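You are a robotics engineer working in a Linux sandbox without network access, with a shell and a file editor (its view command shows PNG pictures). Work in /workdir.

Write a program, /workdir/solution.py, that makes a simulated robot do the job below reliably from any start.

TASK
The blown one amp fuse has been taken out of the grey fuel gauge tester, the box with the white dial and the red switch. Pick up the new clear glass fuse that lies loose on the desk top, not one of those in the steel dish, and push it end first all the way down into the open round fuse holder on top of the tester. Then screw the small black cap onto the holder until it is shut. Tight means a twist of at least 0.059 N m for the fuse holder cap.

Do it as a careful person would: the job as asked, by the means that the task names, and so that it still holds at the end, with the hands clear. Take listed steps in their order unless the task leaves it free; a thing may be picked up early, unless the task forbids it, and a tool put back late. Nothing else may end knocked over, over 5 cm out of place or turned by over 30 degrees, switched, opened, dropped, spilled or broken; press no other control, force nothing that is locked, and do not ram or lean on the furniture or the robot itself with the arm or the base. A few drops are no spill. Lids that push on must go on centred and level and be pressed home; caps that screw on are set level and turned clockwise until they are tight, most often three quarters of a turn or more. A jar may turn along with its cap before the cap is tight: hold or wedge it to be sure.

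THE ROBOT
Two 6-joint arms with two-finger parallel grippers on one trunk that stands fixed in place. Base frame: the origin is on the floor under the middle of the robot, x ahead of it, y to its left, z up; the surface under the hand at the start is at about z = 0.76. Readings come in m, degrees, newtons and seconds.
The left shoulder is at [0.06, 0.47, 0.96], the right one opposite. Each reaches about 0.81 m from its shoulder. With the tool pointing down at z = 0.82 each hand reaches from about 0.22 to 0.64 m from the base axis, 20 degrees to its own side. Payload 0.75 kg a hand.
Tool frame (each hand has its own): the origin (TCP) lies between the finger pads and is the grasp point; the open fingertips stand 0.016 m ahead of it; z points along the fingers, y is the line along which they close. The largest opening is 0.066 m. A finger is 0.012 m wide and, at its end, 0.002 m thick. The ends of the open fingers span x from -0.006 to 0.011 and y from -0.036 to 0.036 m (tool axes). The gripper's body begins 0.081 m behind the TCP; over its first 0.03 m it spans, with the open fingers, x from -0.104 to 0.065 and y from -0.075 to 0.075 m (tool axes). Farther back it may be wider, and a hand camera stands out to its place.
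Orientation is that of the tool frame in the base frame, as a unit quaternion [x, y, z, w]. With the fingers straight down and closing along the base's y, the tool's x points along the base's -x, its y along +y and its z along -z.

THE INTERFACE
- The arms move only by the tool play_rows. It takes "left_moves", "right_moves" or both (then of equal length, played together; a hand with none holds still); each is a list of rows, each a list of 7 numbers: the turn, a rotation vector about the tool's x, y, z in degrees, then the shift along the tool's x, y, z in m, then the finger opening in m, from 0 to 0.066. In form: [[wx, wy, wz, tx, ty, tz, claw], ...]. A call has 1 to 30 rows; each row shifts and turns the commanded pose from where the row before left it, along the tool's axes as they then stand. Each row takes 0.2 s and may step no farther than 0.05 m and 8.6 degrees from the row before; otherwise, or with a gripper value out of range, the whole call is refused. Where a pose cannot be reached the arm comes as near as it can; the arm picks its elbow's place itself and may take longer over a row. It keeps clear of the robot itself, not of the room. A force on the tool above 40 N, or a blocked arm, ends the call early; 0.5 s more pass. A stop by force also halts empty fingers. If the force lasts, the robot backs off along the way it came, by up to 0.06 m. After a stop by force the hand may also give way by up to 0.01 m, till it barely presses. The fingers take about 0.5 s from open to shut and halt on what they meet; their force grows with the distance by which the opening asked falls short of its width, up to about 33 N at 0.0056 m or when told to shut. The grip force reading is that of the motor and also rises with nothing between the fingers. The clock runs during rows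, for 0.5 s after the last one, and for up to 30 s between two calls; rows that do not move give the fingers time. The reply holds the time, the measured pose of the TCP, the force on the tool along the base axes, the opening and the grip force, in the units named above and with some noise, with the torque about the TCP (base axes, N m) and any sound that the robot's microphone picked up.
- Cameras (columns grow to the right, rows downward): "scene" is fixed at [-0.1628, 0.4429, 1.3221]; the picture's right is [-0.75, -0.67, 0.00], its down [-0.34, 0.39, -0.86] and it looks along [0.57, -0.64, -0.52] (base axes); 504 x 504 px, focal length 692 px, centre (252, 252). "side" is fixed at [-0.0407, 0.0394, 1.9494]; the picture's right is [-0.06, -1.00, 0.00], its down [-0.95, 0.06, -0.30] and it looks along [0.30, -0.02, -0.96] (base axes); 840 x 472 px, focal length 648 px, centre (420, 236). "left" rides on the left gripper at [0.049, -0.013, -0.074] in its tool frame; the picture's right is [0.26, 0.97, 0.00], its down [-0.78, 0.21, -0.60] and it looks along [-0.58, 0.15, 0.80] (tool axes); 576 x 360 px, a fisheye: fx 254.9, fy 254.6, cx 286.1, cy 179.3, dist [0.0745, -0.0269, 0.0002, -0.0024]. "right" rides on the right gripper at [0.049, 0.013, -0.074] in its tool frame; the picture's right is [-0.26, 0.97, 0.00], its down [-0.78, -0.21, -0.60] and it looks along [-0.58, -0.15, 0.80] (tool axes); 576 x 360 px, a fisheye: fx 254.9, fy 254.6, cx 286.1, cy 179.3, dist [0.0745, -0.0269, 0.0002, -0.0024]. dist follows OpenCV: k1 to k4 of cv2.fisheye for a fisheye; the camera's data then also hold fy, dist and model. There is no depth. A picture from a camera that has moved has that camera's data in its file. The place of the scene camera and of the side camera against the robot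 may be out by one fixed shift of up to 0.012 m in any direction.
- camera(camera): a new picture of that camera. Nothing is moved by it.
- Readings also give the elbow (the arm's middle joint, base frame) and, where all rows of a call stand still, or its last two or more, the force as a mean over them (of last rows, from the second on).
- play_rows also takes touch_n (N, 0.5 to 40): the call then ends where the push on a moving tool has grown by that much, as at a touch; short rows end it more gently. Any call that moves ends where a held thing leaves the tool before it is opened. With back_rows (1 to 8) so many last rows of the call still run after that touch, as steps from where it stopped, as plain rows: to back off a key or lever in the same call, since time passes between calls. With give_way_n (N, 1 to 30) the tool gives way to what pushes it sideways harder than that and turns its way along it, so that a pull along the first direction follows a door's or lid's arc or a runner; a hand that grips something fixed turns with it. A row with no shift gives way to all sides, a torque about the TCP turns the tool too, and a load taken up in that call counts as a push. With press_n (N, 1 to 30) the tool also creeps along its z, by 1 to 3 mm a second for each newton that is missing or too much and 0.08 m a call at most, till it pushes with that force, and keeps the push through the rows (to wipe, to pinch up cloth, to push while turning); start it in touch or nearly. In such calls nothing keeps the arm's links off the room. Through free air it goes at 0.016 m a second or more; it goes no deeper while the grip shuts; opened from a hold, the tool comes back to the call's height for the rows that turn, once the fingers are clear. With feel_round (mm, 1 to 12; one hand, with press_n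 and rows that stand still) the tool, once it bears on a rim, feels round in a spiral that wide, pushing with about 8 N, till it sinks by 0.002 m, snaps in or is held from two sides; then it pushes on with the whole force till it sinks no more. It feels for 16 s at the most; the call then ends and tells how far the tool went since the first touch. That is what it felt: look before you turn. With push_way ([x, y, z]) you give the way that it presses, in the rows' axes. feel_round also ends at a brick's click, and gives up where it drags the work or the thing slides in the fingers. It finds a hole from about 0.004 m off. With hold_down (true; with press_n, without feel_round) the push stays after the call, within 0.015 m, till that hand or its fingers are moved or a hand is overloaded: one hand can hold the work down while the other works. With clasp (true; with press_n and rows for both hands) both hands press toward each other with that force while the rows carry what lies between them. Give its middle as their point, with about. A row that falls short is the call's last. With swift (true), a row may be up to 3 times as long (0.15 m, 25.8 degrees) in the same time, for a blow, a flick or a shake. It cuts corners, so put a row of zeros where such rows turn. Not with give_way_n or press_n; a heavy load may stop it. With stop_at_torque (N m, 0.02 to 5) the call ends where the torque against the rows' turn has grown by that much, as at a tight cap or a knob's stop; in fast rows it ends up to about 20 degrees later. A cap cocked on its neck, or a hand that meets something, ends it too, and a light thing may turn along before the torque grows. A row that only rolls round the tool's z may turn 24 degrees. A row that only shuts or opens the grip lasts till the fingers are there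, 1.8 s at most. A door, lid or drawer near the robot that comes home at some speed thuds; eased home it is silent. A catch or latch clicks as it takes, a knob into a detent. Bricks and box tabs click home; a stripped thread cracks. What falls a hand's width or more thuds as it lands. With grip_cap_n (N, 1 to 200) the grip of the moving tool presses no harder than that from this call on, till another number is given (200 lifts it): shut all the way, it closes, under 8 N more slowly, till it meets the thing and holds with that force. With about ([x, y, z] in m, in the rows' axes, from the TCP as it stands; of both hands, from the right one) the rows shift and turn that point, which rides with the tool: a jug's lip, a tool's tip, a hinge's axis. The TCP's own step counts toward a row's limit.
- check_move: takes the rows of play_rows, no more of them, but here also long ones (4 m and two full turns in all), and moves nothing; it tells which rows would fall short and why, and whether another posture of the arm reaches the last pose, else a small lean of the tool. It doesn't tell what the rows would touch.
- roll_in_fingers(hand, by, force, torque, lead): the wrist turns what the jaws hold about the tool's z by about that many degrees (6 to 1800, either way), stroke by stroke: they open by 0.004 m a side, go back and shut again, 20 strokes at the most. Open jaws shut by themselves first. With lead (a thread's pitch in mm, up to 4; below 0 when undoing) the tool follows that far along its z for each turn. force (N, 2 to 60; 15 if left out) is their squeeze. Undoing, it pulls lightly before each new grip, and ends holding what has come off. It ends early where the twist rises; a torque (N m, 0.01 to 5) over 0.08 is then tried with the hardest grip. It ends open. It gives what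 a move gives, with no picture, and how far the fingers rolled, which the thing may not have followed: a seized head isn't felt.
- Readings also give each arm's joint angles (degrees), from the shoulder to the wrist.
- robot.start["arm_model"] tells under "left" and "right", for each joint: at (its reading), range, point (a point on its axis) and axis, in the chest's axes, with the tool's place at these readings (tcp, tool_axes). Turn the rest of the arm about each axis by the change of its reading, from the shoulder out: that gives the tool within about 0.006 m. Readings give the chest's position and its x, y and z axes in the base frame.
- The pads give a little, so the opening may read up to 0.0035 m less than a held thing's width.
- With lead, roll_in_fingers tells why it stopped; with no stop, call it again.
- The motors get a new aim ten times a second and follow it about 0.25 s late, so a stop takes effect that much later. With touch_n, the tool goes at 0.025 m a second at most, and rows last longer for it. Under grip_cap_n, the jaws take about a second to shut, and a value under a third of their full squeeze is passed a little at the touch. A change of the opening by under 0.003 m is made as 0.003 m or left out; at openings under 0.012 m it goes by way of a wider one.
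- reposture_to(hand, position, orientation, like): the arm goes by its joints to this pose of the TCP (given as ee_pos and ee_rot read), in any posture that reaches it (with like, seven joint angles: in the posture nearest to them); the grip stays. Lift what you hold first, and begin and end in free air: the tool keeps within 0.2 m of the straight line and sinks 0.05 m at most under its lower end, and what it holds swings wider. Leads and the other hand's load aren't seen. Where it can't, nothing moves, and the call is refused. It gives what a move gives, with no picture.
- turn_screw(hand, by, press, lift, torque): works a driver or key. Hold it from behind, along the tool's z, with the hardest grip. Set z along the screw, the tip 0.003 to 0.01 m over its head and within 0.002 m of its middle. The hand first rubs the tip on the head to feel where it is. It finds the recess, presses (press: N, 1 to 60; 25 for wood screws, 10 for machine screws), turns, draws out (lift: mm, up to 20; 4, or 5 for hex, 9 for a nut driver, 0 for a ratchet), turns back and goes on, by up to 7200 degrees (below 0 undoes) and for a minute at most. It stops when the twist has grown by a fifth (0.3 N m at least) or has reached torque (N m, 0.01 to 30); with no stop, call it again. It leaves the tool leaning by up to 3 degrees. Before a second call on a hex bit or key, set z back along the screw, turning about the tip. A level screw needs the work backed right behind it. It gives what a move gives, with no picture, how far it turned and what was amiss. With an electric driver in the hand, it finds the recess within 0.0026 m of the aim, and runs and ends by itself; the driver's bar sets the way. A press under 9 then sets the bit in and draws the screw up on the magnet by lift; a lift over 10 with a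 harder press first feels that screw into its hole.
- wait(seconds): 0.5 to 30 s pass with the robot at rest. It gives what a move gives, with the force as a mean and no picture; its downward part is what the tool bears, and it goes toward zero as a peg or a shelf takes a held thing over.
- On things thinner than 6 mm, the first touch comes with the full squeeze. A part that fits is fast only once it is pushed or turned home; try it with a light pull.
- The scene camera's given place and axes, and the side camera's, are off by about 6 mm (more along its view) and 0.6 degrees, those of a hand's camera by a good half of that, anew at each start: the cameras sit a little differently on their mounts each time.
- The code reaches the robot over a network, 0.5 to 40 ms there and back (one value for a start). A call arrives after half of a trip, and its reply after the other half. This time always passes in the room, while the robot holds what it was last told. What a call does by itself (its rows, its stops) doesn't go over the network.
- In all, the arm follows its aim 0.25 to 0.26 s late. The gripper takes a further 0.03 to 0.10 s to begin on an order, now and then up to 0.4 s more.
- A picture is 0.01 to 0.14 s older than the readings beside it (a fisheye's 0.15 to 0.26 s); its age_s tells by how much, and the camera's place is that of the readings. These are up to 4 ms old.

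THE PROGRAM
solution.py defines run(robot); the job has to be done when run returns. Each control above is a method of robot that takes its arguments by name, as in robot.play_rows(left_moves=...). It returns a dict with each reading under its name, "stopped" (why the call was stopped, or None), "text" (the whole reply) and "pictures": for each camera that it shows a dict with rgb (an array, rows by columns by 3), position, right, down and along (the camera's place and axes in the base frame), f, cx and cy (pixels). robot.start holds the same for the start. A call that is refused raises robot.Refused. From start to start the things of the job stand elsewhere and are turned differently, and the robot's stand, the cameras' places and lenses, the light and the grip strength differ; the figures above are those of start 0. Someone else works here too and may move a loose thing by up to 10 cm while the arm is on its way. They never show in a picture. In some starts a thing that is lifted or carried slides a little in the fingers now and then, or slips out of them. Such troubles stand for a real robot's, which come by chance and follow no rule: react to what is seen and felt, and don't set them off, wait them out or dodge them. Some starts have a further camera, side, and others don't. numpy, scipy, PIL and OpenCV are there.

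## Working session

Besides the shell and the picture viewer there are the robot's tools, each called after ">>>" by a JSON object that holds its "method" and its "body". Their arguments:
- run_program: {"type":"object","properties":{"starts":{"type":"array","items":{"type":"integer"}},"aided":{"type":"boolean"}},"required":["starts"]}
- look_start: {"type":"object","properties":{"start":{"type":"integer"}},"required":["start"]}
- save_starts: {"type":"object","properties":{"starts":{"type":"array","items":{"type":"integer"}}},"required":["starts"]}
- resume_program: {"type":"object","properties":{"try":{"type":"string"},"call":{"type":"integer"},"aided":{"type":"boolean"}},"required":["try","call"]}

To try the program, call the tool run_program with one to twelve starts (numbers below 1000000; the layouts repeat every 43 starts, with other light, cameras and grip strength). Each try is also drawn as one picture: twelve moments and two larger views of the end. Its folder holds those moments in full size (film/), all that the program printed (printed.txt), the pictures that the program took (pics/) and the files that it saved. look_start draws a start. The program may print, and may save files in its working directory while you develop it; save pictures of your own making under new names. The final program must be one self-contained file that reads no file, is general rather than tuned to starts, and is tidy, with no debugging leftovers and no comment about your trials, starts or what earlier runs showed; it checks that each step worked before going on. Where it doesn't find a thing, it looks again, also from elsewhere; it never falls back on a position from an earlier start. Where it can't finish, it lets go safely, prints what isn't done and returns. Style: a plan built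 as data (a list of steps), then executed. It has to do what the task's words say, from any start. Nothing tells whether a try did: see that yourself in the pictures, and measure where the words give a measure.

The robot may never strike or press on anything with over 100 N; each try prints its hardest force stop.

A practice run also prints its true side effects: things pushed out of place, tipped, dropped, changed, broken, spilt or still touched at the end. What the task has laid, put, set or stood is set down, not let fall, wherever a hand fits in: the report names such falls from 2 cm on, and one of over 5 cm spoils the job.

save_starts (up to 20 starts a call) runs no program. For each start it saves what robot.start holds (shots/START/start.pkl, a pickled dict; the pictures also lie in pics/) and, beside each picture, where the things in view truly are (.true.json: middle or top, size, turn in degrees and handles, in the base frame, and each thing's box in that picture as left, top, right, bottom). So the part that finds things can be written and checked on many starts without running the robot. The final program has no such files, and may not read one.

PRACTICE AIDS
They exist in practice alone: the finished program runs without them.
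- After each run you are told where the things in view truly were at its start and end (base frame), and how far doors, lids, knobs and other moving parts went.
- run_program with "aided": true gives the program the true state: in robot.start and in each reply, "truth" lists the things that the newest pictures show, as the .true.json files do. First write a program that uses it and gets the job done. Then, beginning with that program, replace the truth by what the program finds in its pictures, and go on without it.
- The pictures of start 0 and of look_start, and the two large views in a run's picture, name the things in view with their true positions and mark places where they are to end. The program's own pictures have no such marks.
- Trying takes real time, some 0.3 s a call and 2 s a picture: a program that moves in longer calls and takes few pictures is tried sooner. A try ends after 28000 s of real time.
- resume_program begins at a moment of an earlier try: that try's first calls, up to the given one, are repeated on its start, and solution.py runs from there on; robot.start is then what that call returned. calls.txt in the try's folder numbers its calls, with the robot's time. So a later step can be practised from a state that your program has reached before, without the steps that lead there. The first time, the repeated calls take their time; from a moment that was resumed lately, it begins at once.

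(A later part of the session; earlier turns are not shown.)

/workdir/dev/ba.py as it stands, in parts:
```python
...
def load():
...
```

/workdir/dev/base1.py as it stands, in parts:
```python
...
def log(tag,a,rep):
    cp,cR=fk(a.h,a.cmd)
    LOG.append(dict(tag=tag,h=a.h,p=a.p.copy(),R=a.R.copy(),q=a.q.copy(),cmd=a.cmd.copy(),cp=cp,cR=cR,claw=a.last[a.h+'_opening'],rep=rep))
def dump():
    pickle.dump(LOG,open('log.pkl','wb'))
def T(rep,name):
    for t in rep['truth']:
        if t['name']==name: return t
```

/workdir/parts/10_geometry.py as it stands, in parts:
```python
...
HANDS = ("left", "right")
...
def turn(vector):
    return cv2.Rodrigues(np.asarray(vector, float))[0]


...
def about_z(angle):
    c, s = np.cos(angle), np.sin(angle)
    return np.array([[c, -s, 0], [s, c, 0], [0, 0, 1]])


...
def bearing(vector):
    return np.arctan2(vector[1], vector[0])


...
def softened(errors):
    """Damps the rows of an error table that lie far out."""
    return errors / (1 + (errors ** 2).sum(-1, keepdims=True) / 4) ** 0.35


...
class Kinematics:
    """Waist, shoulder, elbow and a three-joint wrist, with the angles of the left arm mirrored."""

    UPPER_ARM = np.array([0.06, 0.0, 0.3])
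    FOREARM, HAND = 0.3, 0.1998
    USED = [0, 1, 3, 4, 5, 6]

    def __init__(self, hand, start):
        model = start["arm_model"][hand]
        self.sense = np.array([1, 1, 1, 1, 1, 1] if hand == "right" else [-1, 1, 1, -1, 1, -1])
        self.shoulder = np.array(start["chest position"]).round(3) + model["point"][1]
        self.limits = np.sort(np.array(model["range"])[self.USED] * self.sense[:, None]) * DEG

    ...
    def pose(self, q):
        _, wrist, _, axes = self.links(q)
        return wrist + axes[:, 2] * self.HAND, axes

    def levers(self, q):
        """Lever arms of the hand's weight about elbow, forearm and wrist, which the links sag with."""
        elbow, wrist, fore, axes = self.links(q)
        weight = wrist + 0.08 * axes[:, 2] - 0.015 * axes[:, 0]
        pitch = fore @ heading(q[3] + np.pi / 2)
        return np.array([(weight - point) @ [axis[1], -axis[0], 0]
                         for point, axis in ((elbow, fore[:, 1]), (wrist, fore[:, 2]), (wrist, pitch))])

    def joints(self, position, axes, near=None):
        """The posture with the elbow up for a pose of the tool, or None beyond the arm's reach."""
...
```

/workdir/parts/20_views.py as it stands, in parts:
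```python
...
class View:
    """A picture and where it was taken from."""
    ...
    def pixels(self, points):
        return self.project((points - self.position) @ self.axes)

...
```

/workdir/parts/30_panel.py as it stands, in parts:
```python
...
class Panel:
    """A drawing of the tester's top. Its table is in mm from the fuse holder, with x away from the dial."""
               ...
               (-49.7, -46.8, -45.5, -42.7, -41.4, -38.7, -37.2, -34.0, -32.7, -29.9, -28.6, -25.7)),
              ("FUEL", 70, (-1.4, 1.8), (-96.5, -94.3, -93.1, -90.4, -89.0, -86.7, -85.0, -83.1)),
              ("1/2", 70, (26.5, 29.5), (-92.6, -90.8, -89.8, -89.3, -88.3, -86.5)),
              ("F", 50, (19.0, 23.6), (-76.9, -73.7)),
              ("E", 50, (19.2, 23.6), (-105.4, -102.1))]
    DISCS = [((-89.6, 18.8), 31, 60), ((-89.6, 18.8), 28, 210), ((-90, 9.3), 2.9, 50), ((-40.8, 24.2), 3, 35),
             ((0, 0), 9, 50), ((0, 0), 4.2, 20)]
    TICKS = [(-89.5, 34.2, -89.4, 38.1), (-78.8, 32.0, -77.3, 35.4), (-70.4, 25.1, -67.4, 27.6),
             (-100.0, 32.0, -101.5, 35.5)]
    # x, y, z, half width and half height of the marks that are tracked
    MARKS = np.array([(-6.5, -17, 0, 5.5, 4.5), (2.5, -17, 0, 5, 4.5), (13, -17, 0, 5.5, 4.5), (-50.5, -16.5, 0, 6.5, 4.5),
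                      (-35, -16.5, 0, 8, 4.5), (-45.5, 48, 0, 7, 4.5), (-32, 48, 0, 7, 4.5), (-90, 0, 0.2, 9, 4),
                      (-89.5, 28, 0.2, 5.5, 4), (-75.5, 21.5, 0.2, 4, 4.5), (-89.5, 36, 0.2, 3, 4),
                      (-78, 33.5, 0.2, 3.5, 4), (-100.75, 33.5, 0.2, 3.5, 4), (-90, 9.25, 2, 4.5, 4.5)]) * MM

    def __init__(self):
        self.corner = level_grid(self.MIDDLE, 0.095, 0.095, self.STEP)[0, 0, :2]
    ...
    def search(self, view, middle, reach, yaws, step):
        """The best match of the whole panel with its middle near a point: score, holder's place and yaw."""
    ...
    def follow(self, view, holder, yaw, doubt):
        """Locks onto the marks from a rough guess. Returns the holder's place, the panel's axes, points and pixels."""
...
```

```bash
cd /workdir; sed -i 's/UPPER_ARM = np.array(\[0.06, 0.0, 0.3\])/UPPER_ARM = np.array([0.05955, 0.0, 0.3])/; s/FOREARM, HAND = 0.3, 0.1998/FOREARM, HAND = 0.3, 0.1997/' parts/10_geometry.py
cat > dev/t7.py <<'E'
import pickle,time,glob,sys
exec(''.join(open(f).read() for f in sorted(glob.glob('parts/[123]0*.py'))))
np.set_printoptions(precision=2,suppress=True,linewidth=160)
E=pickle.load(open('dev/E3.pkl','rb'))
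for run in sorted({e['run'] for e in E}):
  for h in HANDS:
    X=[e for e in E if e['run']==run and e['h']==h]
    if not X: continue
    A=np.vstack([np.c_[View(e['c']).axes,np.eye(3)] for e in X]); b=np.concatenate([e['c']['position']-e['p'] for e in X])
    x=np.linalg.lstsq(A,b,rcond=None)[0]; r=(b-A@x).reshape(-1,3)*1e3; print(run,h,x*1e3,r.std(0))
print(r.T)
print(X[0]['rep']['text'], X[0]['rep']['taken'])
E
python3 dev/t7.py
```

```text
005_start0 right [  0.08   3.57 -89.2   -0.52   0.33  -0.3 ] [0.17 0.2  0.14]
006_start11 left [ -0.     3.99 -89.47   0.48   0.22   0.34] [0.13 0.12 0.15]
006_start11 right [  0.05   3.85 -89.35  -0.25   0.69  -0.78] [0.17 0.13 0.13]
006_start2 left [ -0.03   3.78 -89.29  -0.42   0.05   0.64] [0.14 0.12 0.13]
006_start2 right [ -0.03   3.81 -89.23   0.22  -0.71  -0.62] [0.13 0.18 0.16]
006_start7 left [ -0.06   3.71 -89.27   0.34   0.46   0.75] [0.17 0.12 0.16]
[[-0.14 -0.12  0.02  0.15  0.11  0.07  0.22  0.03  0.19 -0.53  0.   -0.05 -0.09 -0.16 -0.01  0.14  0.1   0.12 -0.21  0.03  0.18 -0.06]
 [ 0.1  -0.    0.11 -0.03  0.02  0.1  -0.04 -0.13 -0.06 -0.15 -0.11 -0.06  0.29  0.07 -0.11 -0.08 -0.09  0.04  0.03  0.03 -0.17  0.27]
 [-0.23  0.21 -0.02 -0.21 -0.11 -0.09 -0.26  0.17 -0.08  0.13  0.22  0.21 -0.09  0.21 -0.06 -0.17 -0.07  0.04 -0.12 -0.02  0.23  0.12]]Traceback (most recent call last):
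  File "/workdir/dev/t7.py", line 12, in <module>
    print(X[0]['rep']['text'], X[0]['rep']['taken'])
          ~^^^
IndexError: list index out of range
```

```bash
cd /workdir; python3 - <<'E'
import re
s=open('parts/30_panel.py').read()
s=s.replace("(-100.0, 32.0, -101.5, 35.5)]","(-100.0, 32.0, -101.5, 35.5), (-90.0, 9.3, -111.5, 28.0)]")
open('parts/30_panel.py','w').write(s)
E
cat > dev/t8.py <<'E'
import pickle,time,glob,sys
exec(''.join(open(f).read() for f in sorted(glob.glob('parts/[123]0*.py'))))
np.set_printoptions(precision=2,suppress=True,linewidth=160)
E=pickle.load(open('dev/E3.pkl','rb')); P=Panel()
st=pickle.load(open('shots/0/start.pkl','rb')); o=[]; CAL={}
SP=np.r_[np.array([1.5,0.8,1,2.5,2,2.5])*DEG,[0.3*DEG]*3,[3*MM]*3,0.03,0.06,0.06,0.02,0.02,0.001,0.1,0.03]
for run in ['006_start2','006_start7','006_start11']:
  L=pickle.load(open(f'runs/{run}/log.pkl','rb'))
  for h in HANDS:
    X=[e for e in E if e['run']==run and e['h']==h]
    if not X: continue
    k=Kinematics(h,st); v0=View(st['pictures'][h]); R0=Rotation.from_quat(st[h+'_ee_rot']).as_matrix(); mR=R0.T@v0.axes; mp=R0.T@(v0.position-st[h+'_ee_pos'])
    Rt,t=X[0]['T']; yaw=bearing(Rt[:,0]); S=[]
    for e in X:
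        v=View(e['c']); sc,hh,y=P.search(v,t+Rt@P.MIDDLE,0.04,yaw+np.arange(-8,9,2)*DEG,0.0015); hh,A,pts,px=P.follow(v,hh,y,0.01)
        q=k.joints(e['p'],e['R'],e['q']); S.append((v,q,k.levers(q),pts,px))
    def cam(x,q,lev):
        p,R=k.pose(q+x[:6]+np.r_[0,0,x[12:15]*lev,0]); return p+R@(mp+x[9:12]),R@turn(x[6:9])@mR
    def solve(S,scale):
        def f(x):
            r=[]
            for v,q,lev,pts,px in S:
                v.position,v.axes=cam(x,q,lev); r.append(softened((v.pixels((1+x[19]*scale)*pts@about_z(yaw+x[18]).T+t+x[15:18])-px)/0.4).ravel())
            return np.r_[np.concatenate(r),x/SP]
        x,C=fit(f,np.zeros(20),15); return x,f(x)[:-20].std()*0.4
    x,sd=solve(S,1); print(run,h,'scale',x[19].round(4),'sd',sd.round(2))
    x,sd=solve(S,0); print('  off',x[:6]/DEG,'mr',x[6:9]/DEG,'mp',x[9:12]/MM,'sag',x[12:15],'t',x[15:18]/MM,'sd',sd.round(2))
    for sub in (S[:8],S[8:16],S[::3]): y,sd=solve(sub,0); print('     sub mp',(y-x)[9:12]/MM,(y-x)[6:9]/DEG)
    CAL[run,h]=(mp+x[9:12],turn(x[6:9])@mR)
    F=[X[0]]+[dict(c=list(e['rep']['pictures'].values())[0],claw=e['claw']) for e in L if e['tag']=='pic fingers' and e['h']==h]
    row=[]
    for e in F[:1]+F[2:4]:
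        v=View(e['c']); v.position,v.axes=CAL[run,h]; im=cv2.resize((255*(v.rgb/255)**0.5).astype(np.uint8)[...,::-1],None,fx=6,fy=6,interpolation=cv2.INTER_CUBIC); g=e['claw']
        for s in (1,-1):
            for pt in FINGER: cv2.circle(im,tuple(int(a) for a in (v.pixels((pt+[0,g/2,0])*[1,s,1])+0.5)*6),3,(0,255,0),-1)
        for s in ((-1,1) if g>0.05 else (0,)):
            c=((v.pixels(np.array([0,s*g/2,0.016]))+0.5)*6).astype(int); row.append(im[c[1]-150:c[1]+150,c[0]-180:c[0]+180])
    o.append(np.hstack(row))
cv2.imwrite('view/a.png',np.vstack(o)); pickle.dump(CAL,open('dev/CAL.pkl','wb'))
E
python3 dev/t8.py
```

```text
006_start2 left scale 0.1819 sd 3.09
  off [  3.28   6.32  -8.98   3.79 -15.82 -13.98] mr [-0.02 -0.91 -0.49] mp [ 12.91  12.68 -16.71] sag [-0.13  0.48  0.  ] t [22.15 38.07  3.13] sd 2.83
     sub mp [ 42.92 -16.16  22.99] [0.21 0.59 0.35]
     sub mp [ -8.76 -27.27  10.34] [-0.6  -0.09  0.29]
     sub mp [ 40.31 -25.32   6.09] [-0.79 -0.52  0.32]
006_start2 right scale 0.24 sd 3.44
  off [ -1.14 -10.95  -5.65  17.73   6.8   -1.88] mr [-0.21 -3.13 -0.5 ] mp [-17.41  23.55 -36.42] sag [-0.11  0.08  0.03] t [-44.58 -35.36  -1.36] sd 2.41
     sub mp [ 63.44 -13.38  33.58] [0.44 3.11 0.68]
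     sub mp [ 30.95 -26.1   28.47] [-0.21  3.26  0.44]
     sub mp [ 27.73 -26.8   30.  ] [-0.28  1.63  0.67]
006_start7 left scale -0.058 sd 2.98
  off [ -6.32   7.62  -1.58 -30.18 -62.99 -20.8 ] mr [-1.31 -2.43 -0.23] mp [ 21.1  -14.23  13.7 ] sag [-0.02 -0.08  0.01] t [-25.31 237.41   2.74] sd 3.63
     sub mp [-13.2   14.45  -8.66] [1.19 1.82 0.53]
     sub mp [-47.03  19.93  -8.22] [1.  1.3 0.4]
     sub mp [-51.06  17.61 -11.59] [1.12 1.6  0.3 ]
006_start11 left scale -0.0297 sd 1.78
  off [13.76  5.05  4.81 -9.6  36.13 32.98] mr [-3.51 -2.74 -0.58] mp [107.02  34.11  -6.52] sag [ 0.1  -0.09  0.07] t [-152.37 -480.48    1.75] sd 3.54
     sub mp [-79.98 -36.64  -5.94] [4.22 2.96 1.  ]
     sub mp [-64.28 -56.68   7.06] [4.01 5.21 0.54]
     sub mp [-62.67 -55.81  12.3 ] [4.74 5.03 0.7 ]
006_start11 right scale -0.0189 sd 2.73
  off [  4.29 -10.01  -7.96 -10.62 -17.65 -19.79] mr [-1.36  3.05 -0.38] mp [ 47.03  16.97 -17.17] sag [-0.09  0.25  0.11] t [144.45 275.76  -0.85] sd 2.29
     sub mp [-16.04  -4.43   4.95] [ 0.49 -1.59  0.06]
     sub mp [ -3.65 -52.01  21.03] [ 2.1  -2.2   0.73]
     sub mp [ -6.66 -42.95  12.77] [ 2.82 -2.83  1.19]
```

```bash
cd /workdir && ls -la . parts dev runs | head -120 && cat parts/10_geometry.py
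```

```text
.:
total 48
drwxr-xr-x  9 agent agent 4096 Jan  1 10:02 .
drwxr-xr-x 22 root  root  4096 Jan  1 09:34 ..
drwxr-xr-x  2 agent agent 4096 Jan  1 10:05 dev
drwxr-xr-x  2 agent agent 4096 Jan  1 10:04 parts
drwxr-xr-x  2 agent agent 4096 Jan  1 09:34 pics
drwxr-xr-x  8 agent agent 4096 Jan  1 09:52 runs
drwxr-xr-x 32 agent agent 4096 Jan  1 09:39 shots
-rw-r--r--  1 agent agent 6691 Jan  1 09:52 solution.py
drwxr-xr-x  3 agent agent 4096 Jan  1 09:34 start0
-rw-r--r--  1 agent agent  200 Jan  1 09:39 tools_truth.py
drwxr-xr-x  2 agent agent 4096 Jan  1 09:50 view

dev:
total 600500
drwxr-xr-x 2 agent agent      4096 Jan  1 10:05 .
drwxr-xr-x 9 agent agent      4096 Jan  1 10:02 ..
-rw-r--r-- 1 agent agent       997 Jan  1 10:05 CAL.pkl
-rw-r--r-- 1 agent agent 180513605 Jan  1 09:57 E.pkl
-rw-r--r-- 1 agent agent 180688737 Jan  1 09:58 E2.pkl
-rw-r--r-- 1 agent agent 180519208 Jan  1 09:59 E3.pkl
-rw-r--r-- 1 agent agent      2638 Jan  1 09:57 ba.py
-rw-r--r-- 1 agent agent      4176 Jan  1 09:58 ba2.py
-rw-r--r-- 1 agent agent      2150 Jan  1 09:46 base0.py
-rw-r--r-- 1 agent agent      3792 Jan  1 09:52 base1.py
-rw-r--r-- 1 agent agent      1552 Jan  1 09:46 e1.py
-rw-r--r-- 1 agent agent      1332 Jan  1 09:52 e2.py
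-rw-r--r-- 1 agent agent      1506 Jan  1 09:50 geo.py
-rw-r--r-- 1 agent agent      1567 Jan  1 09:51 kin.py
-rw-r--r-- 1 agent agent  73082664 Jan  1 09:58 mean.pkl
-rw-r--r-- 1 agent agent      1096 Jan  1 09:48 sheet.py
-rw-r--r-- 1 agent agent       670 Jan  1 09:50 t1.py
-rw-r--r-- 1 agent agent       578 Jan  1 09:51 t2.py
-rw-r--r-- 1 agent agent      2335 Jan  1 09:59 t3.py
-rw-r--r-- 1 agent agent      2663 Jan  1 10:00 t4.py
-rw-r--r-- 1 agent agent       741 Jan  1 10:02 t5.py
-rw-r--r-- 1 agent agent      1926 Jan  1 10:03 t6.py
-rw-r--r-- 1 agent agent       622 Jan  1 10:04 t7.py
-rw-r--r-- 1 agent agent      2617 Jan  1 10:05 t8.py

parts:
total 28
drwxr-xr-x 2 agent agent 4096 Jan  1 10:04 .
drwxr-xr-x 9 agent agent 4096 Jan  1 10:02 ..
-rw-r--r-- 1 agent agent 5877 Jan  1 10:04 10_geometry.py
-rw-r--r-- 1 agent agent 3474 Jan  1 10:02 20_views.py
-rw-r--r-- 1 agent agent 7566 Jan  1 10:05 30_panel.py

runs:
total 32
drwxr-xr-x 8 agent agent 4096 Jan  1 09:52 .
drwxr-xr-x 9 agent agent 4096 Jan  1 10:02 ..
drwxr-xr-x 3 agent agent 4096 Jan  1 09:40 003_start26
drwxr-xr-x 4 agent agent 4096 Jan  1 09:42 004_start0
drwxr-xr-x 4 agent agent 4096 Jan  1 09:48 005_start0
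drwxr-xr-x 4 agent agent 4096 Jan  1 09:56 006_start11
drwxr-xr-x 4 agent agent 4096 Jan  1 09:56 006_start2
drwxr-xr-x 4 agent agent 4096 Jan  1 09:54 006_start7
"""Puts the new fuse into the fuel gauge tester and screws the holder's cap on.

Each arm first calibrates itself on the tester's printed panel, because the motor readings are degrees off.
Fuse and cap are then measured with the hand cameras, and are passed from arm to arm by way of the desk
where one arm cannot reach both them and the holder. Lengths are in metres, angles in radians.
"""
from itertools import product

import cv2
import numpy as np
from scipy.optimize import minimize
from scipy.spatial.transform import Rotation

MM = 0.001
DEG = np.pi / 180
UP = np.array([0.0, 0.0, 1.0])
HANDS = ("left", "right")

DESK_Z = 0.76
PANEL_Z = DESK_Z + 0.05
FUSE_LENGTH, FUSE_RADIUS, FUSE_END = 32 * MM, 3.2 * MM, 6 * MM
CAP_HEIGHT, CAP_RADIUS = 20 * MM, 8.5 * MM


class Setback(Exception):
    """A step did not work out, but may be tried again."""


class Failure(Exception):
    """The job cannot be finished."""


# ---------------------------------------------------------------- geometry

def turn(vector):
    return cv2.Rodrigues(np.asarray(vector, float))[0]


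def turn_between(start, end):
    """Rotation vector, in base axes, that takes one orientation to another."""
    return Rotation.from_matrix(end @ start.T).as_rotvec()


def about_y(angle):
    c, s = np.cos(angle), np.sin(angle)
    return np.array([[c, 0, s], [0, 1, 0], [-s, 0, c]])


def about_z(angle):
    c, s = np.cos(angle), np.sin(angle)
    return np.array([[c, -s, 0], [s, c, 0], [0, 0, 1]])


def heading(yaw):
    return np.array([np.cos(yaw), np.sin(yaw), 0.0])


def bearing(vector):
    return np.arctan2(vector[1], vector[0])


def wrapped(angle):
    return (angle + np.pi) % (2 * np.pi) - np.pi


def flat(vector):
    return np.hypot(vector[..., 0], vector[..., 1])


def at_height(point, z):
    return np.array([point[0], point[1], z])


def tool_axes(yaw, lean=0.0):
    """Fingers down, the camera looking toward yaw; a positive lean points the fingers that way too."""
    return about_z(yaw) @ about_y(np.pi - lean)


def level_grid(centre, half_x, half_y, step):
    """Points of a level rectangle, as rows (along y) by columns (along x)."""
    nx, ny = round(half_x / step), round(half_y / step)
    x, y = np.meshgrid(np.arange(-nx, nx + 1) * step, np.arange(-ny, ny + 1) * step)
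    return np.stack([x, y, np.zeros_like(x)], -1) + centre


def fit(residuals, start, rounds=6):
    """Gauss-Newton on weighted residuals; returns the parameters and their covariance."""
    x = np.array(start, float)
    for _ in range(rounds):
        r = residuals(x)
        slopes = np.array([(residuals(x + 1e-6 * e) - r) / 1e-6 for e in np.eye(len(x))])
        covariance = np.linalg.inv(slopes @ slopes.T)
        change = covariance @ slopes @ r
        x -= change
        if np.abs(change).max() < 2e-5:
            break
    return x, covariance


def softened(errors):
    """Damps the rows of an error table that lie far out."""
    return errors / (1 + (errors ** 2).sum(-1, keepdims=True) / 4) ** 0.35


# ---------------------------------------------------------------- the arms' kinematics

class Kinematics:
    """Waist, shoulder, elbow and a three-joint wrist, with the angles of the left arm mirrored."""

    UPPER_ARM = np.array([0.05955, 0.0, 0.3])
    FOREARM, HAND = 0.3, 0.1997
    USED = [0, 1, 3, 4, 5, 6]

    def __init__(self, hand, start):
        model = start["arm_model"][hand]
        self.sense = np.array([1, 1, 1, 1, 1, 1] if hand == "right" else [-1, 1, 1, -1, 1, -1])
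        self.shoulder = np.array(start["chest position"]).round(3) + model["point"][1]
        self.limits = np.sort(np.array(model["range"])[self.USED] * self.sense[:, None]) * DEG

    def from_reading(self, angles):
        return np.array(angles)[self.USED] * self.sense * DEG

    def to_reading(self, joints):
        return np.insert(joints * self.sense / DEG, 2, 0.0).tolist()

    def links(self, q):
        """Elbow, wrist, and the axes of the forearm and of the tool."""
        upper = about_z(q[0]) @ about_y(q[1])
        fore = upper @ about_y(q[2])
        elbow = self.shoulder + upper @ self.UPPER_ARM
        return elbow, elbow + fore[:, 2] * self.FOREARM, fore, fore @ about_z(q[3]) @ about_y(q[4]) @ about_z(q[5])

    def pose(self, q):
        _, wrist, _, axes = self.links(q)
        return wrist + axes[:, 2] * self.HAND, axes

    def levers(self, q):
        """Lever arms of the hand's weight about elbow, forearm and wrist, which the links sag with."""
        elbow, wrist, fore, axes = self.links(q)
        weight = wrist + 0.08 * axes[:, 2] - 0.015 * axes[:, 0]
        pitch = fore @ heading(q[3] + np.pi / 2)
        return np.array([(weight - point) @ [axis[1], -axis[0], 0]
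                         for point, axis in ((elbow, fore[:, 1]), (wrist, fore[:, 2]), (wrist, pitch))])

    def joints(self, position, axes, near=None):
        """The posture with the elbow up for a pose of the tool, or None beyond the arm's reach."""
        wrist = position - axes[:, 2] * self.HAND - self.shoulder
        upper, crank = np.linalg.norm(self.UPPER_ARM), np.arctan2(self.UPPER_ARM[0], self.UPPER_ARM[2])
        cosine = (wrist @ wrist - upper ** 2 - self.FOREARM ** 2) / (2 * upper * self.FOREARM)
        if abs(cosine) > 1:
            return None
        bend, waist = np.arccos(cosine), bearing(wrist)
        lift = np.arctan2(flat(wrist), wrist[2]) - np.arctan2(self.FOREARM * np.sin(bend), upper + self.FOREARM * cosine)
        m = (about_z(waist) @ about_y(lift + bend)).T @ axes
        postures = [np.array([waist, lift - crank, bend + crank, np.arctan2(s * m[1, 2], s * m[0, 2]),
                              s * np.arccos(np.clip(m[2, 2], -1, 1)), np.arctan2(s * m[2, 1], -s * m[2, 0])])
                    for s in (1, -1)]
        return postures[0] if near is None else min(postures, key=lambda q: np.abs(q - near).sum())
```

```bash
cd /workdir && cat parts/20_views.py parts/30_panel.py && cat dev/t8.py
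```

```text
# ---------------------------------------------------------------- pictures

FINGER = np.array([[6, 0, 16], [-6, 0, 16], [6, 2, 16], [-6, 2, 16], [14, 17, -22], [-14, 17, -22],
                   [17, 33, -42], [-17, 33, -42], [20, 0, -66], [-20, 0, -66], [20, 36, -66], [-20, 36, -66]]) * MM


class View:
    """A picture and where it was taken from."""

    def __init__(self, picture):
        self.rgb = np.asarray(picture["rgb"], np.float32)
        self.focal = np.array([picture["f"], picture.get("fy", picture["f"])])
        self.centre = np.array([picture["cx"], picture["cy"]])
        self.fisheye = np.array(picture["dist"]) if picture.get("model") == "fisheye" else None
        self.position = np.array(picture["position"], float)
        self.axes = Rotation.from_matrix(np.array([picture[k] for k in ("right", "down", "along")]).T).as_matrix()
        self.clear = np.ones(self.rgb.shape[:2], np.uint8)
        self.arm = self.joints = None
        if self.fisheye is not None:
            rows, columns = np.indices(self.clear.shape)
            self.clear[np.hypot(columns - self.centre[0], rows - self.centre[1]) > 1.08 * self.focal[0]] = 0

    def project(self, local):
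        """Pixels of points that are given in the camera's own axes."""
        if self.fisheye is None:
            return self.centre + self.focal * local[..., :2] / np.maximum(local[..., 2:], 1e-6)
        radius = flat(local)[..., None] + 1e-12
        angle = np.minimum(np.arctan2(radius, local[..., 2:]), 1.5)
        bent = angle * np.polyval(np.r_[self.fisheye[::-1], 1], angle ** 2)
        return self.centre + self.focal * local[..., :2] * bent / radius

    def pixels(self, points):
        return self.project((points - self.position) @ self.axes)

    def sample(self, points, image=None):
        """Colours at a grid of points in the room, and which of them the picture shows."""
        where = np.clip(self.pixels(points), -9, 9999).astype(np.float32)
        colours = cv2.remap(self.rgb if image is None else image, where, None, cv2.INTER_LINEAR,
                            borderMode=cv2.BORDER_REPLICATE)
        return colours, cv2.remap(self.clear, where, None, cv2.INTER_NEAREST) > 0

    def outline(self, points):
        """The convex outline of a body in the picture."""
        return cv2.convexHull(np.clip(self.pixels(points), -3000, 3000).astype(np.float32))[:, 0]

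    def hide(self, points, margin=4):
        """Marks the part of the picture that a convex body covers."""
        outline = self.outline(points).round().astype(np.int32)
        cv2.fillConvexPoly(self.clear, outline, 0)
        cv2.polylines(self.clear, [outline], True, 0, 2 * margin)


def blurred(image, sigma):
    return cv2.GaussianBlur(image, (0, 0), sigma)


def summit(scores):
    """Height of a score map's peak and its offset (x, y) from the middle, between the cells."""
    y, x = np.unravel_index(np.argmax(scores), scores.shape)
    if not (0 < y < scores.shape[0] - 1 and 0 < x < scores.shape[1] - 1):
        return -1.0, np.zeros(2)
    m = scores[y - 1:y + 2, x - 1:x + 2].astype(float)
    mixed = (m[2, 2] + m[0, 0] - m[2, 0] - m[0, 2]) / 4
    bend = -np.array([[m[1, 2] + m[1, 0] - 2 * m[1, 1], mixed], [mixed, m[2, 1] + m[0, 1] - 2 * m[1, 1]]])
    shift = np.linalg.lstsq(bend, [(m[1, 2] - m[1, 0]) / 2, (m[2, 1] - m[0, 1]) / 2], rcond=None)[0]
    return m[1, 1], np.array([x, y]) - (np.array(scores.shape[::-1]) - 1) / 2 + np.clip(shift, -1, 1)


# ---------------------------------------------------------------- the tester

class Panel:
    """A drawing of the tester's top. Its table is in mm from the fuse holder, with x away from the dial."""

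    STEP = 0.25 * MM
    MIDDLE = np.array([-51.0, 18.0, 0.0]) * MM
    GLYPHS = {"F": "00 06 46,03 33", "E": "40 00 06 46,03 43", "L": "06 00 40", "U": "06 01 10 30 41 46",
              "S": "01 10 30 41 42 04 05 16 36 45", "N": "00 06 40 46", "O": "01 05 16 36 45 41 30 10 01",
              "D": "00 06 26 44 42 20 00", "R": "00 06 36 45 44 33 03,23 40", "A": "00 26 40,12 32",
              "1": "05 26 20,00 40", "2": "05 16 36 45 44 00 40", "/": "00 46"}
    # text, grey, bottom and top, left and right of each letter
    LABELS = [("FUSE1A", 215, (-18.8, -15.0), (-9.7, -7.0, -5.8, -2.7, -1.4, 2.0, 3.4, 6.3, 9.4, 12.1, 13.0, 16.6)),
              ("ONOFF", 215, (-18.5, -14.8), (-54.8, -51.1, -49.7, -46.5, -41.1, -37.5, -36.1, -32.6, -32.0, -29.0)),
              ("SENDER", 215, (46.3, 49.8),
               (-49.7, -46.8, -45.5, -42.7, -41.4, -38.7, -37.2, -34.0, -32.7, -29.9, -28.6, -25.7)),
              ("FUEL", 70, (-1.4, 1.8), (-96.5, -94.3, -93.1, -90.4, -89.0, -86.7, -85.0, -83.1)),
              ("1/2", 70, (26.5, 29.5), (-92.6, -90.8, -89.8, -89.3, -88.3, -86.5)),
              ("F", 50, (19.0, 23.6), (-76.9, -73.7)),
              ("E", 50, (19.2, 23.6), (-105.4, -102.1))]
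    DISCS = [((-89.6, 18.8), 31, 60), ((-89.6, 18.8), 28, 210), ((-90, 9.3), 2.9, 50), ((-40.8, 24.2), 3, 35),
             ((0, 0), 9, 50), ((0, 0), 4.2, 20)]
    TICKS = [(-89.5, 34.2, -89.4, 38.1), (-78.8, 32.0, -77.3, 35.4), (-70.4, 25.1, -67.4, 27.6),
             (-100.0, 32.0, -101.5, 35.5), (-90.0, 9.3, -111.5, 28.0)]
    # x, y, z, half width and half height of the marks that are tracked
    MARKS = np.array([(-6.5, -17, 0, 5.5, 4.5), (2.5, -17, 0, 5, 4.5), (13, -17, 0, 5.5, 4.5), (-50.5, -16.5, 0, 6.5, 4.5),
                      (-35, -16.5, 0, 8, 4.5), (-45.5, 48, 0, 7, 4.5), (-32, 48, 0, 7, 4.5), (-90, 0, 0.2, 9, 4),
                      (-89.5, 28, 0.2, 5.5, 4), (-75.5, 21.5, 0.2, 4, 4.5), (-89.5, 36, 0.2, 3, 4),
                      (-78, 33.5, 0.2, 3.5, 4), (-100.75, 33.5, 0.2, 3.5, 4), (-90, 9.25, 2, 4.5, 4.5)]) * MM

    def __init__(self):
        self.corner = level_grid(self.MIDDLE, 0.095, 0.095, self.STEP)[0, 0, :2]
        self.image = np.full((761, 761, 3), (135, 80, 40), np.uint8)
        cv2.rectangle(self.image, *self.cells((-124.5, -23), (22.5, 59.5)), (85, 85, 80), -1, cv2.LINE_AA, 4)
        cv2.rectangle(self.image, *self.cells((-21.5, 29.5), (7.5, 50)), (25, 25, 25), -1, cv2.LINE_AA, 4)
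        cv2.rectangle(self.image, *self.cells((-50.7, -6.4), (-30.5, 6.2)), (170, 40, 30), -1, cv2.LINE_AA, 4)
        for middle, radius, grey in self.DISCS:
            cv2.circle(self.image, *self.cells(middle), round(16 * radius * MM / self.STEP), (grey,) * 3, -1, cv2.LINE_AA, 4)
        for tick in self.TICKS:
            self.stroke([tick[:2], tick[2:]], 50)
        for text, grey, (bottom, top), edges in self.LABELS:
            for letter, left, right in zip(text, edges[::2], edges[1::2]):
                for line in self.GLYPHS[letter].split(","):
                    self.stroke([(left + (right - left) * int(x) / 4, bottom + (top - bottom) * int(y) / 6)
                                 for x, y in line.split()], grey)
        self.image = self.image.astype(np.float32)
        soft = blurred(self.image[..., 1], 2.0)
        self.patches = [self.sample(level_grid(m[:3], m[3], m[4], self.STEP), soft) for m in self.MARKS]

    def cells(self, *points):
        return [tuple(int(v) for v in np.round(16 * (np.array(p) * MM - self.corner) / self.STEP)) for p in points]

    def stroke(self, points, grey):
        cv2.polylines(self.image, [np.array(self.cells(*points), np.int32)], False, (grey,) * 3, 2, cv2.LINE_AA, 4)

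    def sample(self, points, image):
        return cv2.remap(image, ((points[..., :2] - self.corner) / self.STEP).astype(np.float32), None,
                         cv2.INTER_LINEAR, borderMode=cv2.BORDER_REPLICATE)

    @staticmethod
    def pattern(colours, shown, step):
        """Local contrast of brightness and of redness, which hardly depends on the light."""
        logs = np.log(colours + 15)
        both = np.dstack([logs[..., 1], 1.5 * (logs[..., 0] - logs[..., 1])])
        weight = shown[..., None].astype(np.float32)
        around = blurred(both * weight, 0.008 / step) / (blurred(weight, 0.008 / step)[..., None] + 1e-3)
        return np.clip(both - around, -0.5, 0.5) * weight

    def search(self, view, middle, reach, yaws, step):
        """The best match of the whole panel with its middle near a point: score, holder's place and yaw."""
        colours, shown = view.sample(level_grid(at_height(middle, PANEL_Z), reach + 0.086, reach + 0.086, step / 2))
        colours, shown = blurred(colours, 0.8)[::2, ::2], shown[::2, ::2]
        seen, drawing = self.pattern(colours, shown, step), blurred(self.image, 0.5 * step / self.STEP)
        energy, offsets, best = (seen ** 2).sum(-1), level_grid(0, 0.086, 0.086, step), (0.0, None, None)
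        for yaw in yaws:
            local = offsets @ about_z(yaw)
            inside = ((np.abs(local[..., 0]) < 0.075) & (np.abs(local[..., 1]) < 0.042)).astype(np.float32)
            wanted = self.pattern(self.sample(local + self.MIDDLE, drawing), inside > 0, step)
            power = (wanted ** 2).sum()
            score, offset = summit(cv2.matchTemplate(seen, wanted, cv2.TM_CCORR)
                                   / np.sqrt(power * (cv2.matchTemplate(energy, inside, cv2.TM_CCORR) + 0.1 * power)))
            if score > best[0]:
                best = score, at_height(middle, PANEL_Z) + np.r_[offset * step, 0] - about_z(yaw) @ self.MIDDLE, yaw
        return best

    def match(self, view, holder, axes, slack):
        """The marks that are found within slack of where they should be: their panel points and pixels."""
        green, points, pixels = np.ascontiguousarray(view.rgb[..., 1]), [], []
        for mark, patch in zip(self.MARKS, self.patches):
            window, shown = view.sample(level_grid(mark[:3], mark[3] + slack, mark[4] + slack, self.STEP) @ axes.T + holder, green)
            score, offset = summit(cv2.matchTemplate(window, patch, cv2.TM_CCOEFF_NORMED))
            x, y = np.round(offset + slack / self.STEP).astype(int)
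            if score > 0.68 and shown[y:y + patch.shape[0], x:x + patch.shape[1]].all():
                points.append(mark[:3])
                pixels.append(view.pixels(axes @ (mark[:3] + np.r_[offset * self.STEP, 0]) + holder))
        return np.reshape(points, (-1, 3)), np.reshape(pixels, (-1, 2))

    def follow(self, view, holder, yaw, doubt):
        """Locks onto the marks from a rough guess. Returns the holder's place, the panel's axes, points and pixels."""
        spread = np.r_[[doubt] * 3, [4 * doubt] * 3]

        def placed(x):
            axes = turn(x[3:]) @ about_z(yaw)
            return holder + x[:3] + (about_z(yaw) - axes) @ self.MIDDLE, axes

        def errors(x):
            place, axes = placed(x)
            return view.pixels(points @ axes.T + place) - pixels

        x = np.zeros(6)
        for slack, noise in ((4 * MM, 1.0), (2 * MM, 0.4), (1 * MM, 0.2)):
            points, pixels = self.match(view, *placed(x), slack)
            x = fit(lambda x: np.r_[softened(errors(x) / noise).ravel(), x / spread], x)[0]
        good = flat(errors(x)) < 0.7
        return *placed(x), points[good], pixels[good]


import pickle,time,glob,sys
exec(''.join(open(f).read() for f in sorted(glob.glob('parts/[123]0*.py'))))
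np.set_printoptions(precision=2,suppress=True,linewidth=160)
E=pickle.load(open('dev/E3.pkl','rb')); P=Panel()
st=pickle.load(open('shots/0/start.pkl','rb')); o=[]; CAL={}
SP=np.r_[np.array([1.5,0.8,1,2.5,2,2.5])*DEG,[0.3*DEG]*3,[3*MM]*3,0.03,0.06,0.06,0.02,0.02,0.001,0.1,0.03]
for run in ['006_start2','006_start7','006_start11']:
  L=pickle.load(open(f'runs/{run}/log.pkl','rb'))
  for h in HANDS:
    X=[e for e in E if e['run']==run and e['h']==h]
    if not X: continue
    k=Kinematics(h,st); v0=View(st['pictures'][h]); R0=Rotation.from_quat(st[h+'_ee_rot']).as_matrix(); mR=R0.T@v0.axes; mp=R0.T@(v0.position-st[h+'_ee_pos'])
    Rt,t=X[0]['T']; yaw=bearing(Rt[:,0]); S=[]
    for e in X:
        v=View(e['c']); sc,hh,y=P.search(v,t+Rt@P.MIDDLE,0.04,yaw+np.arange(-8,9,2)*DEG,0.0015); hh,A,pts,px=P.follow(v,hh,y,0.01)
        q=k.joints(e['p'],e['R'],e['q']); S.append((v,q,k.levers(q),pts,px))
    def cam(x,q,lev):
        p,R=k.pose(q+x[:6]+np.r_[0,0,x[12:15]*lev,0]); return p+R@(mp+x[9:12]),R@turn(x[6:9])@mR
    def solve(S,scale):
        def f(x):
            r=[]
            for v,q,lev,pts,px in S:
                v.position,v.axes=cam(x,q,lev); r.append(softened((v.pixels((1+x[19]*scale)*pts@about_z(yaw+x[18]).T+t+x[15:18])-px)/0.4).ravel())
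            return np.r_[np.concatenate(r),x/SP]
        x,C=fit(f,np.zeros(20),15); return x,f(x)[:-20].std()*0.4
    x,sd=solve(S,1); print(run,h,'scale',x[19].round(4),'sd',sd.round(2))
    x,sd=solve(S,0); print('  off',x[:6]/DEG,'mr',x[6:9]/DEG,'mp',x[9:12]/MM,'sag',x[12:15],'t',x[15:18]/MM,'sd',sd.round(2))
    for sub in (S[:8],S[8:16],S[::3]): y,sd=solve(sub,0); print('     sub mp',(y-x)[9:12]/MM,(y-x)[6:9]/DEG)
    CAL[run,h]=(mp+x[9:12],turn(x[6:9])@mR)
    F=[X[0]]+[dict(c=list(e['rep']['pictures'].values())[0],claw=e['claw']) for e in L if e['tag']=='pic fingers' and e['h']==h]
    row=[]
    for e in F[:1]+F[2:4]:
        v=View(e['c']); v.position,v.axes=CAL[run,h]; im=cv2.resize((255*(v.rgb/255)**0.5).astype(np.uint8)[...,::-1],None,fx=6,fy=6,interpolation=cv2.INTER_CUBIC); g=e['claw']
        for s in (1,-1):
            for pt in FINGER: cv2.circle(im,tuple(int(a) for a in (v.pixels((pt+[0,g/2,0])*[1,s,1])+0.5)*6),3,(0,255,0),-1)
        for s in ((-1,1) if g>0.05 else (0,)):
            c=((v.pixels(np.array([0,s*g/2,0.016]))+0.5)*6).astype(int); row.append(im[c[1]-150:c[1]+150,c[0]-180:c[0]+180])
    o.append(np.hstack(row))
cv2.imwrite('view/a.png',np.vstack(o)); pickle.dump(CAL,open('dev/CAL.pkl','wb'))
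```

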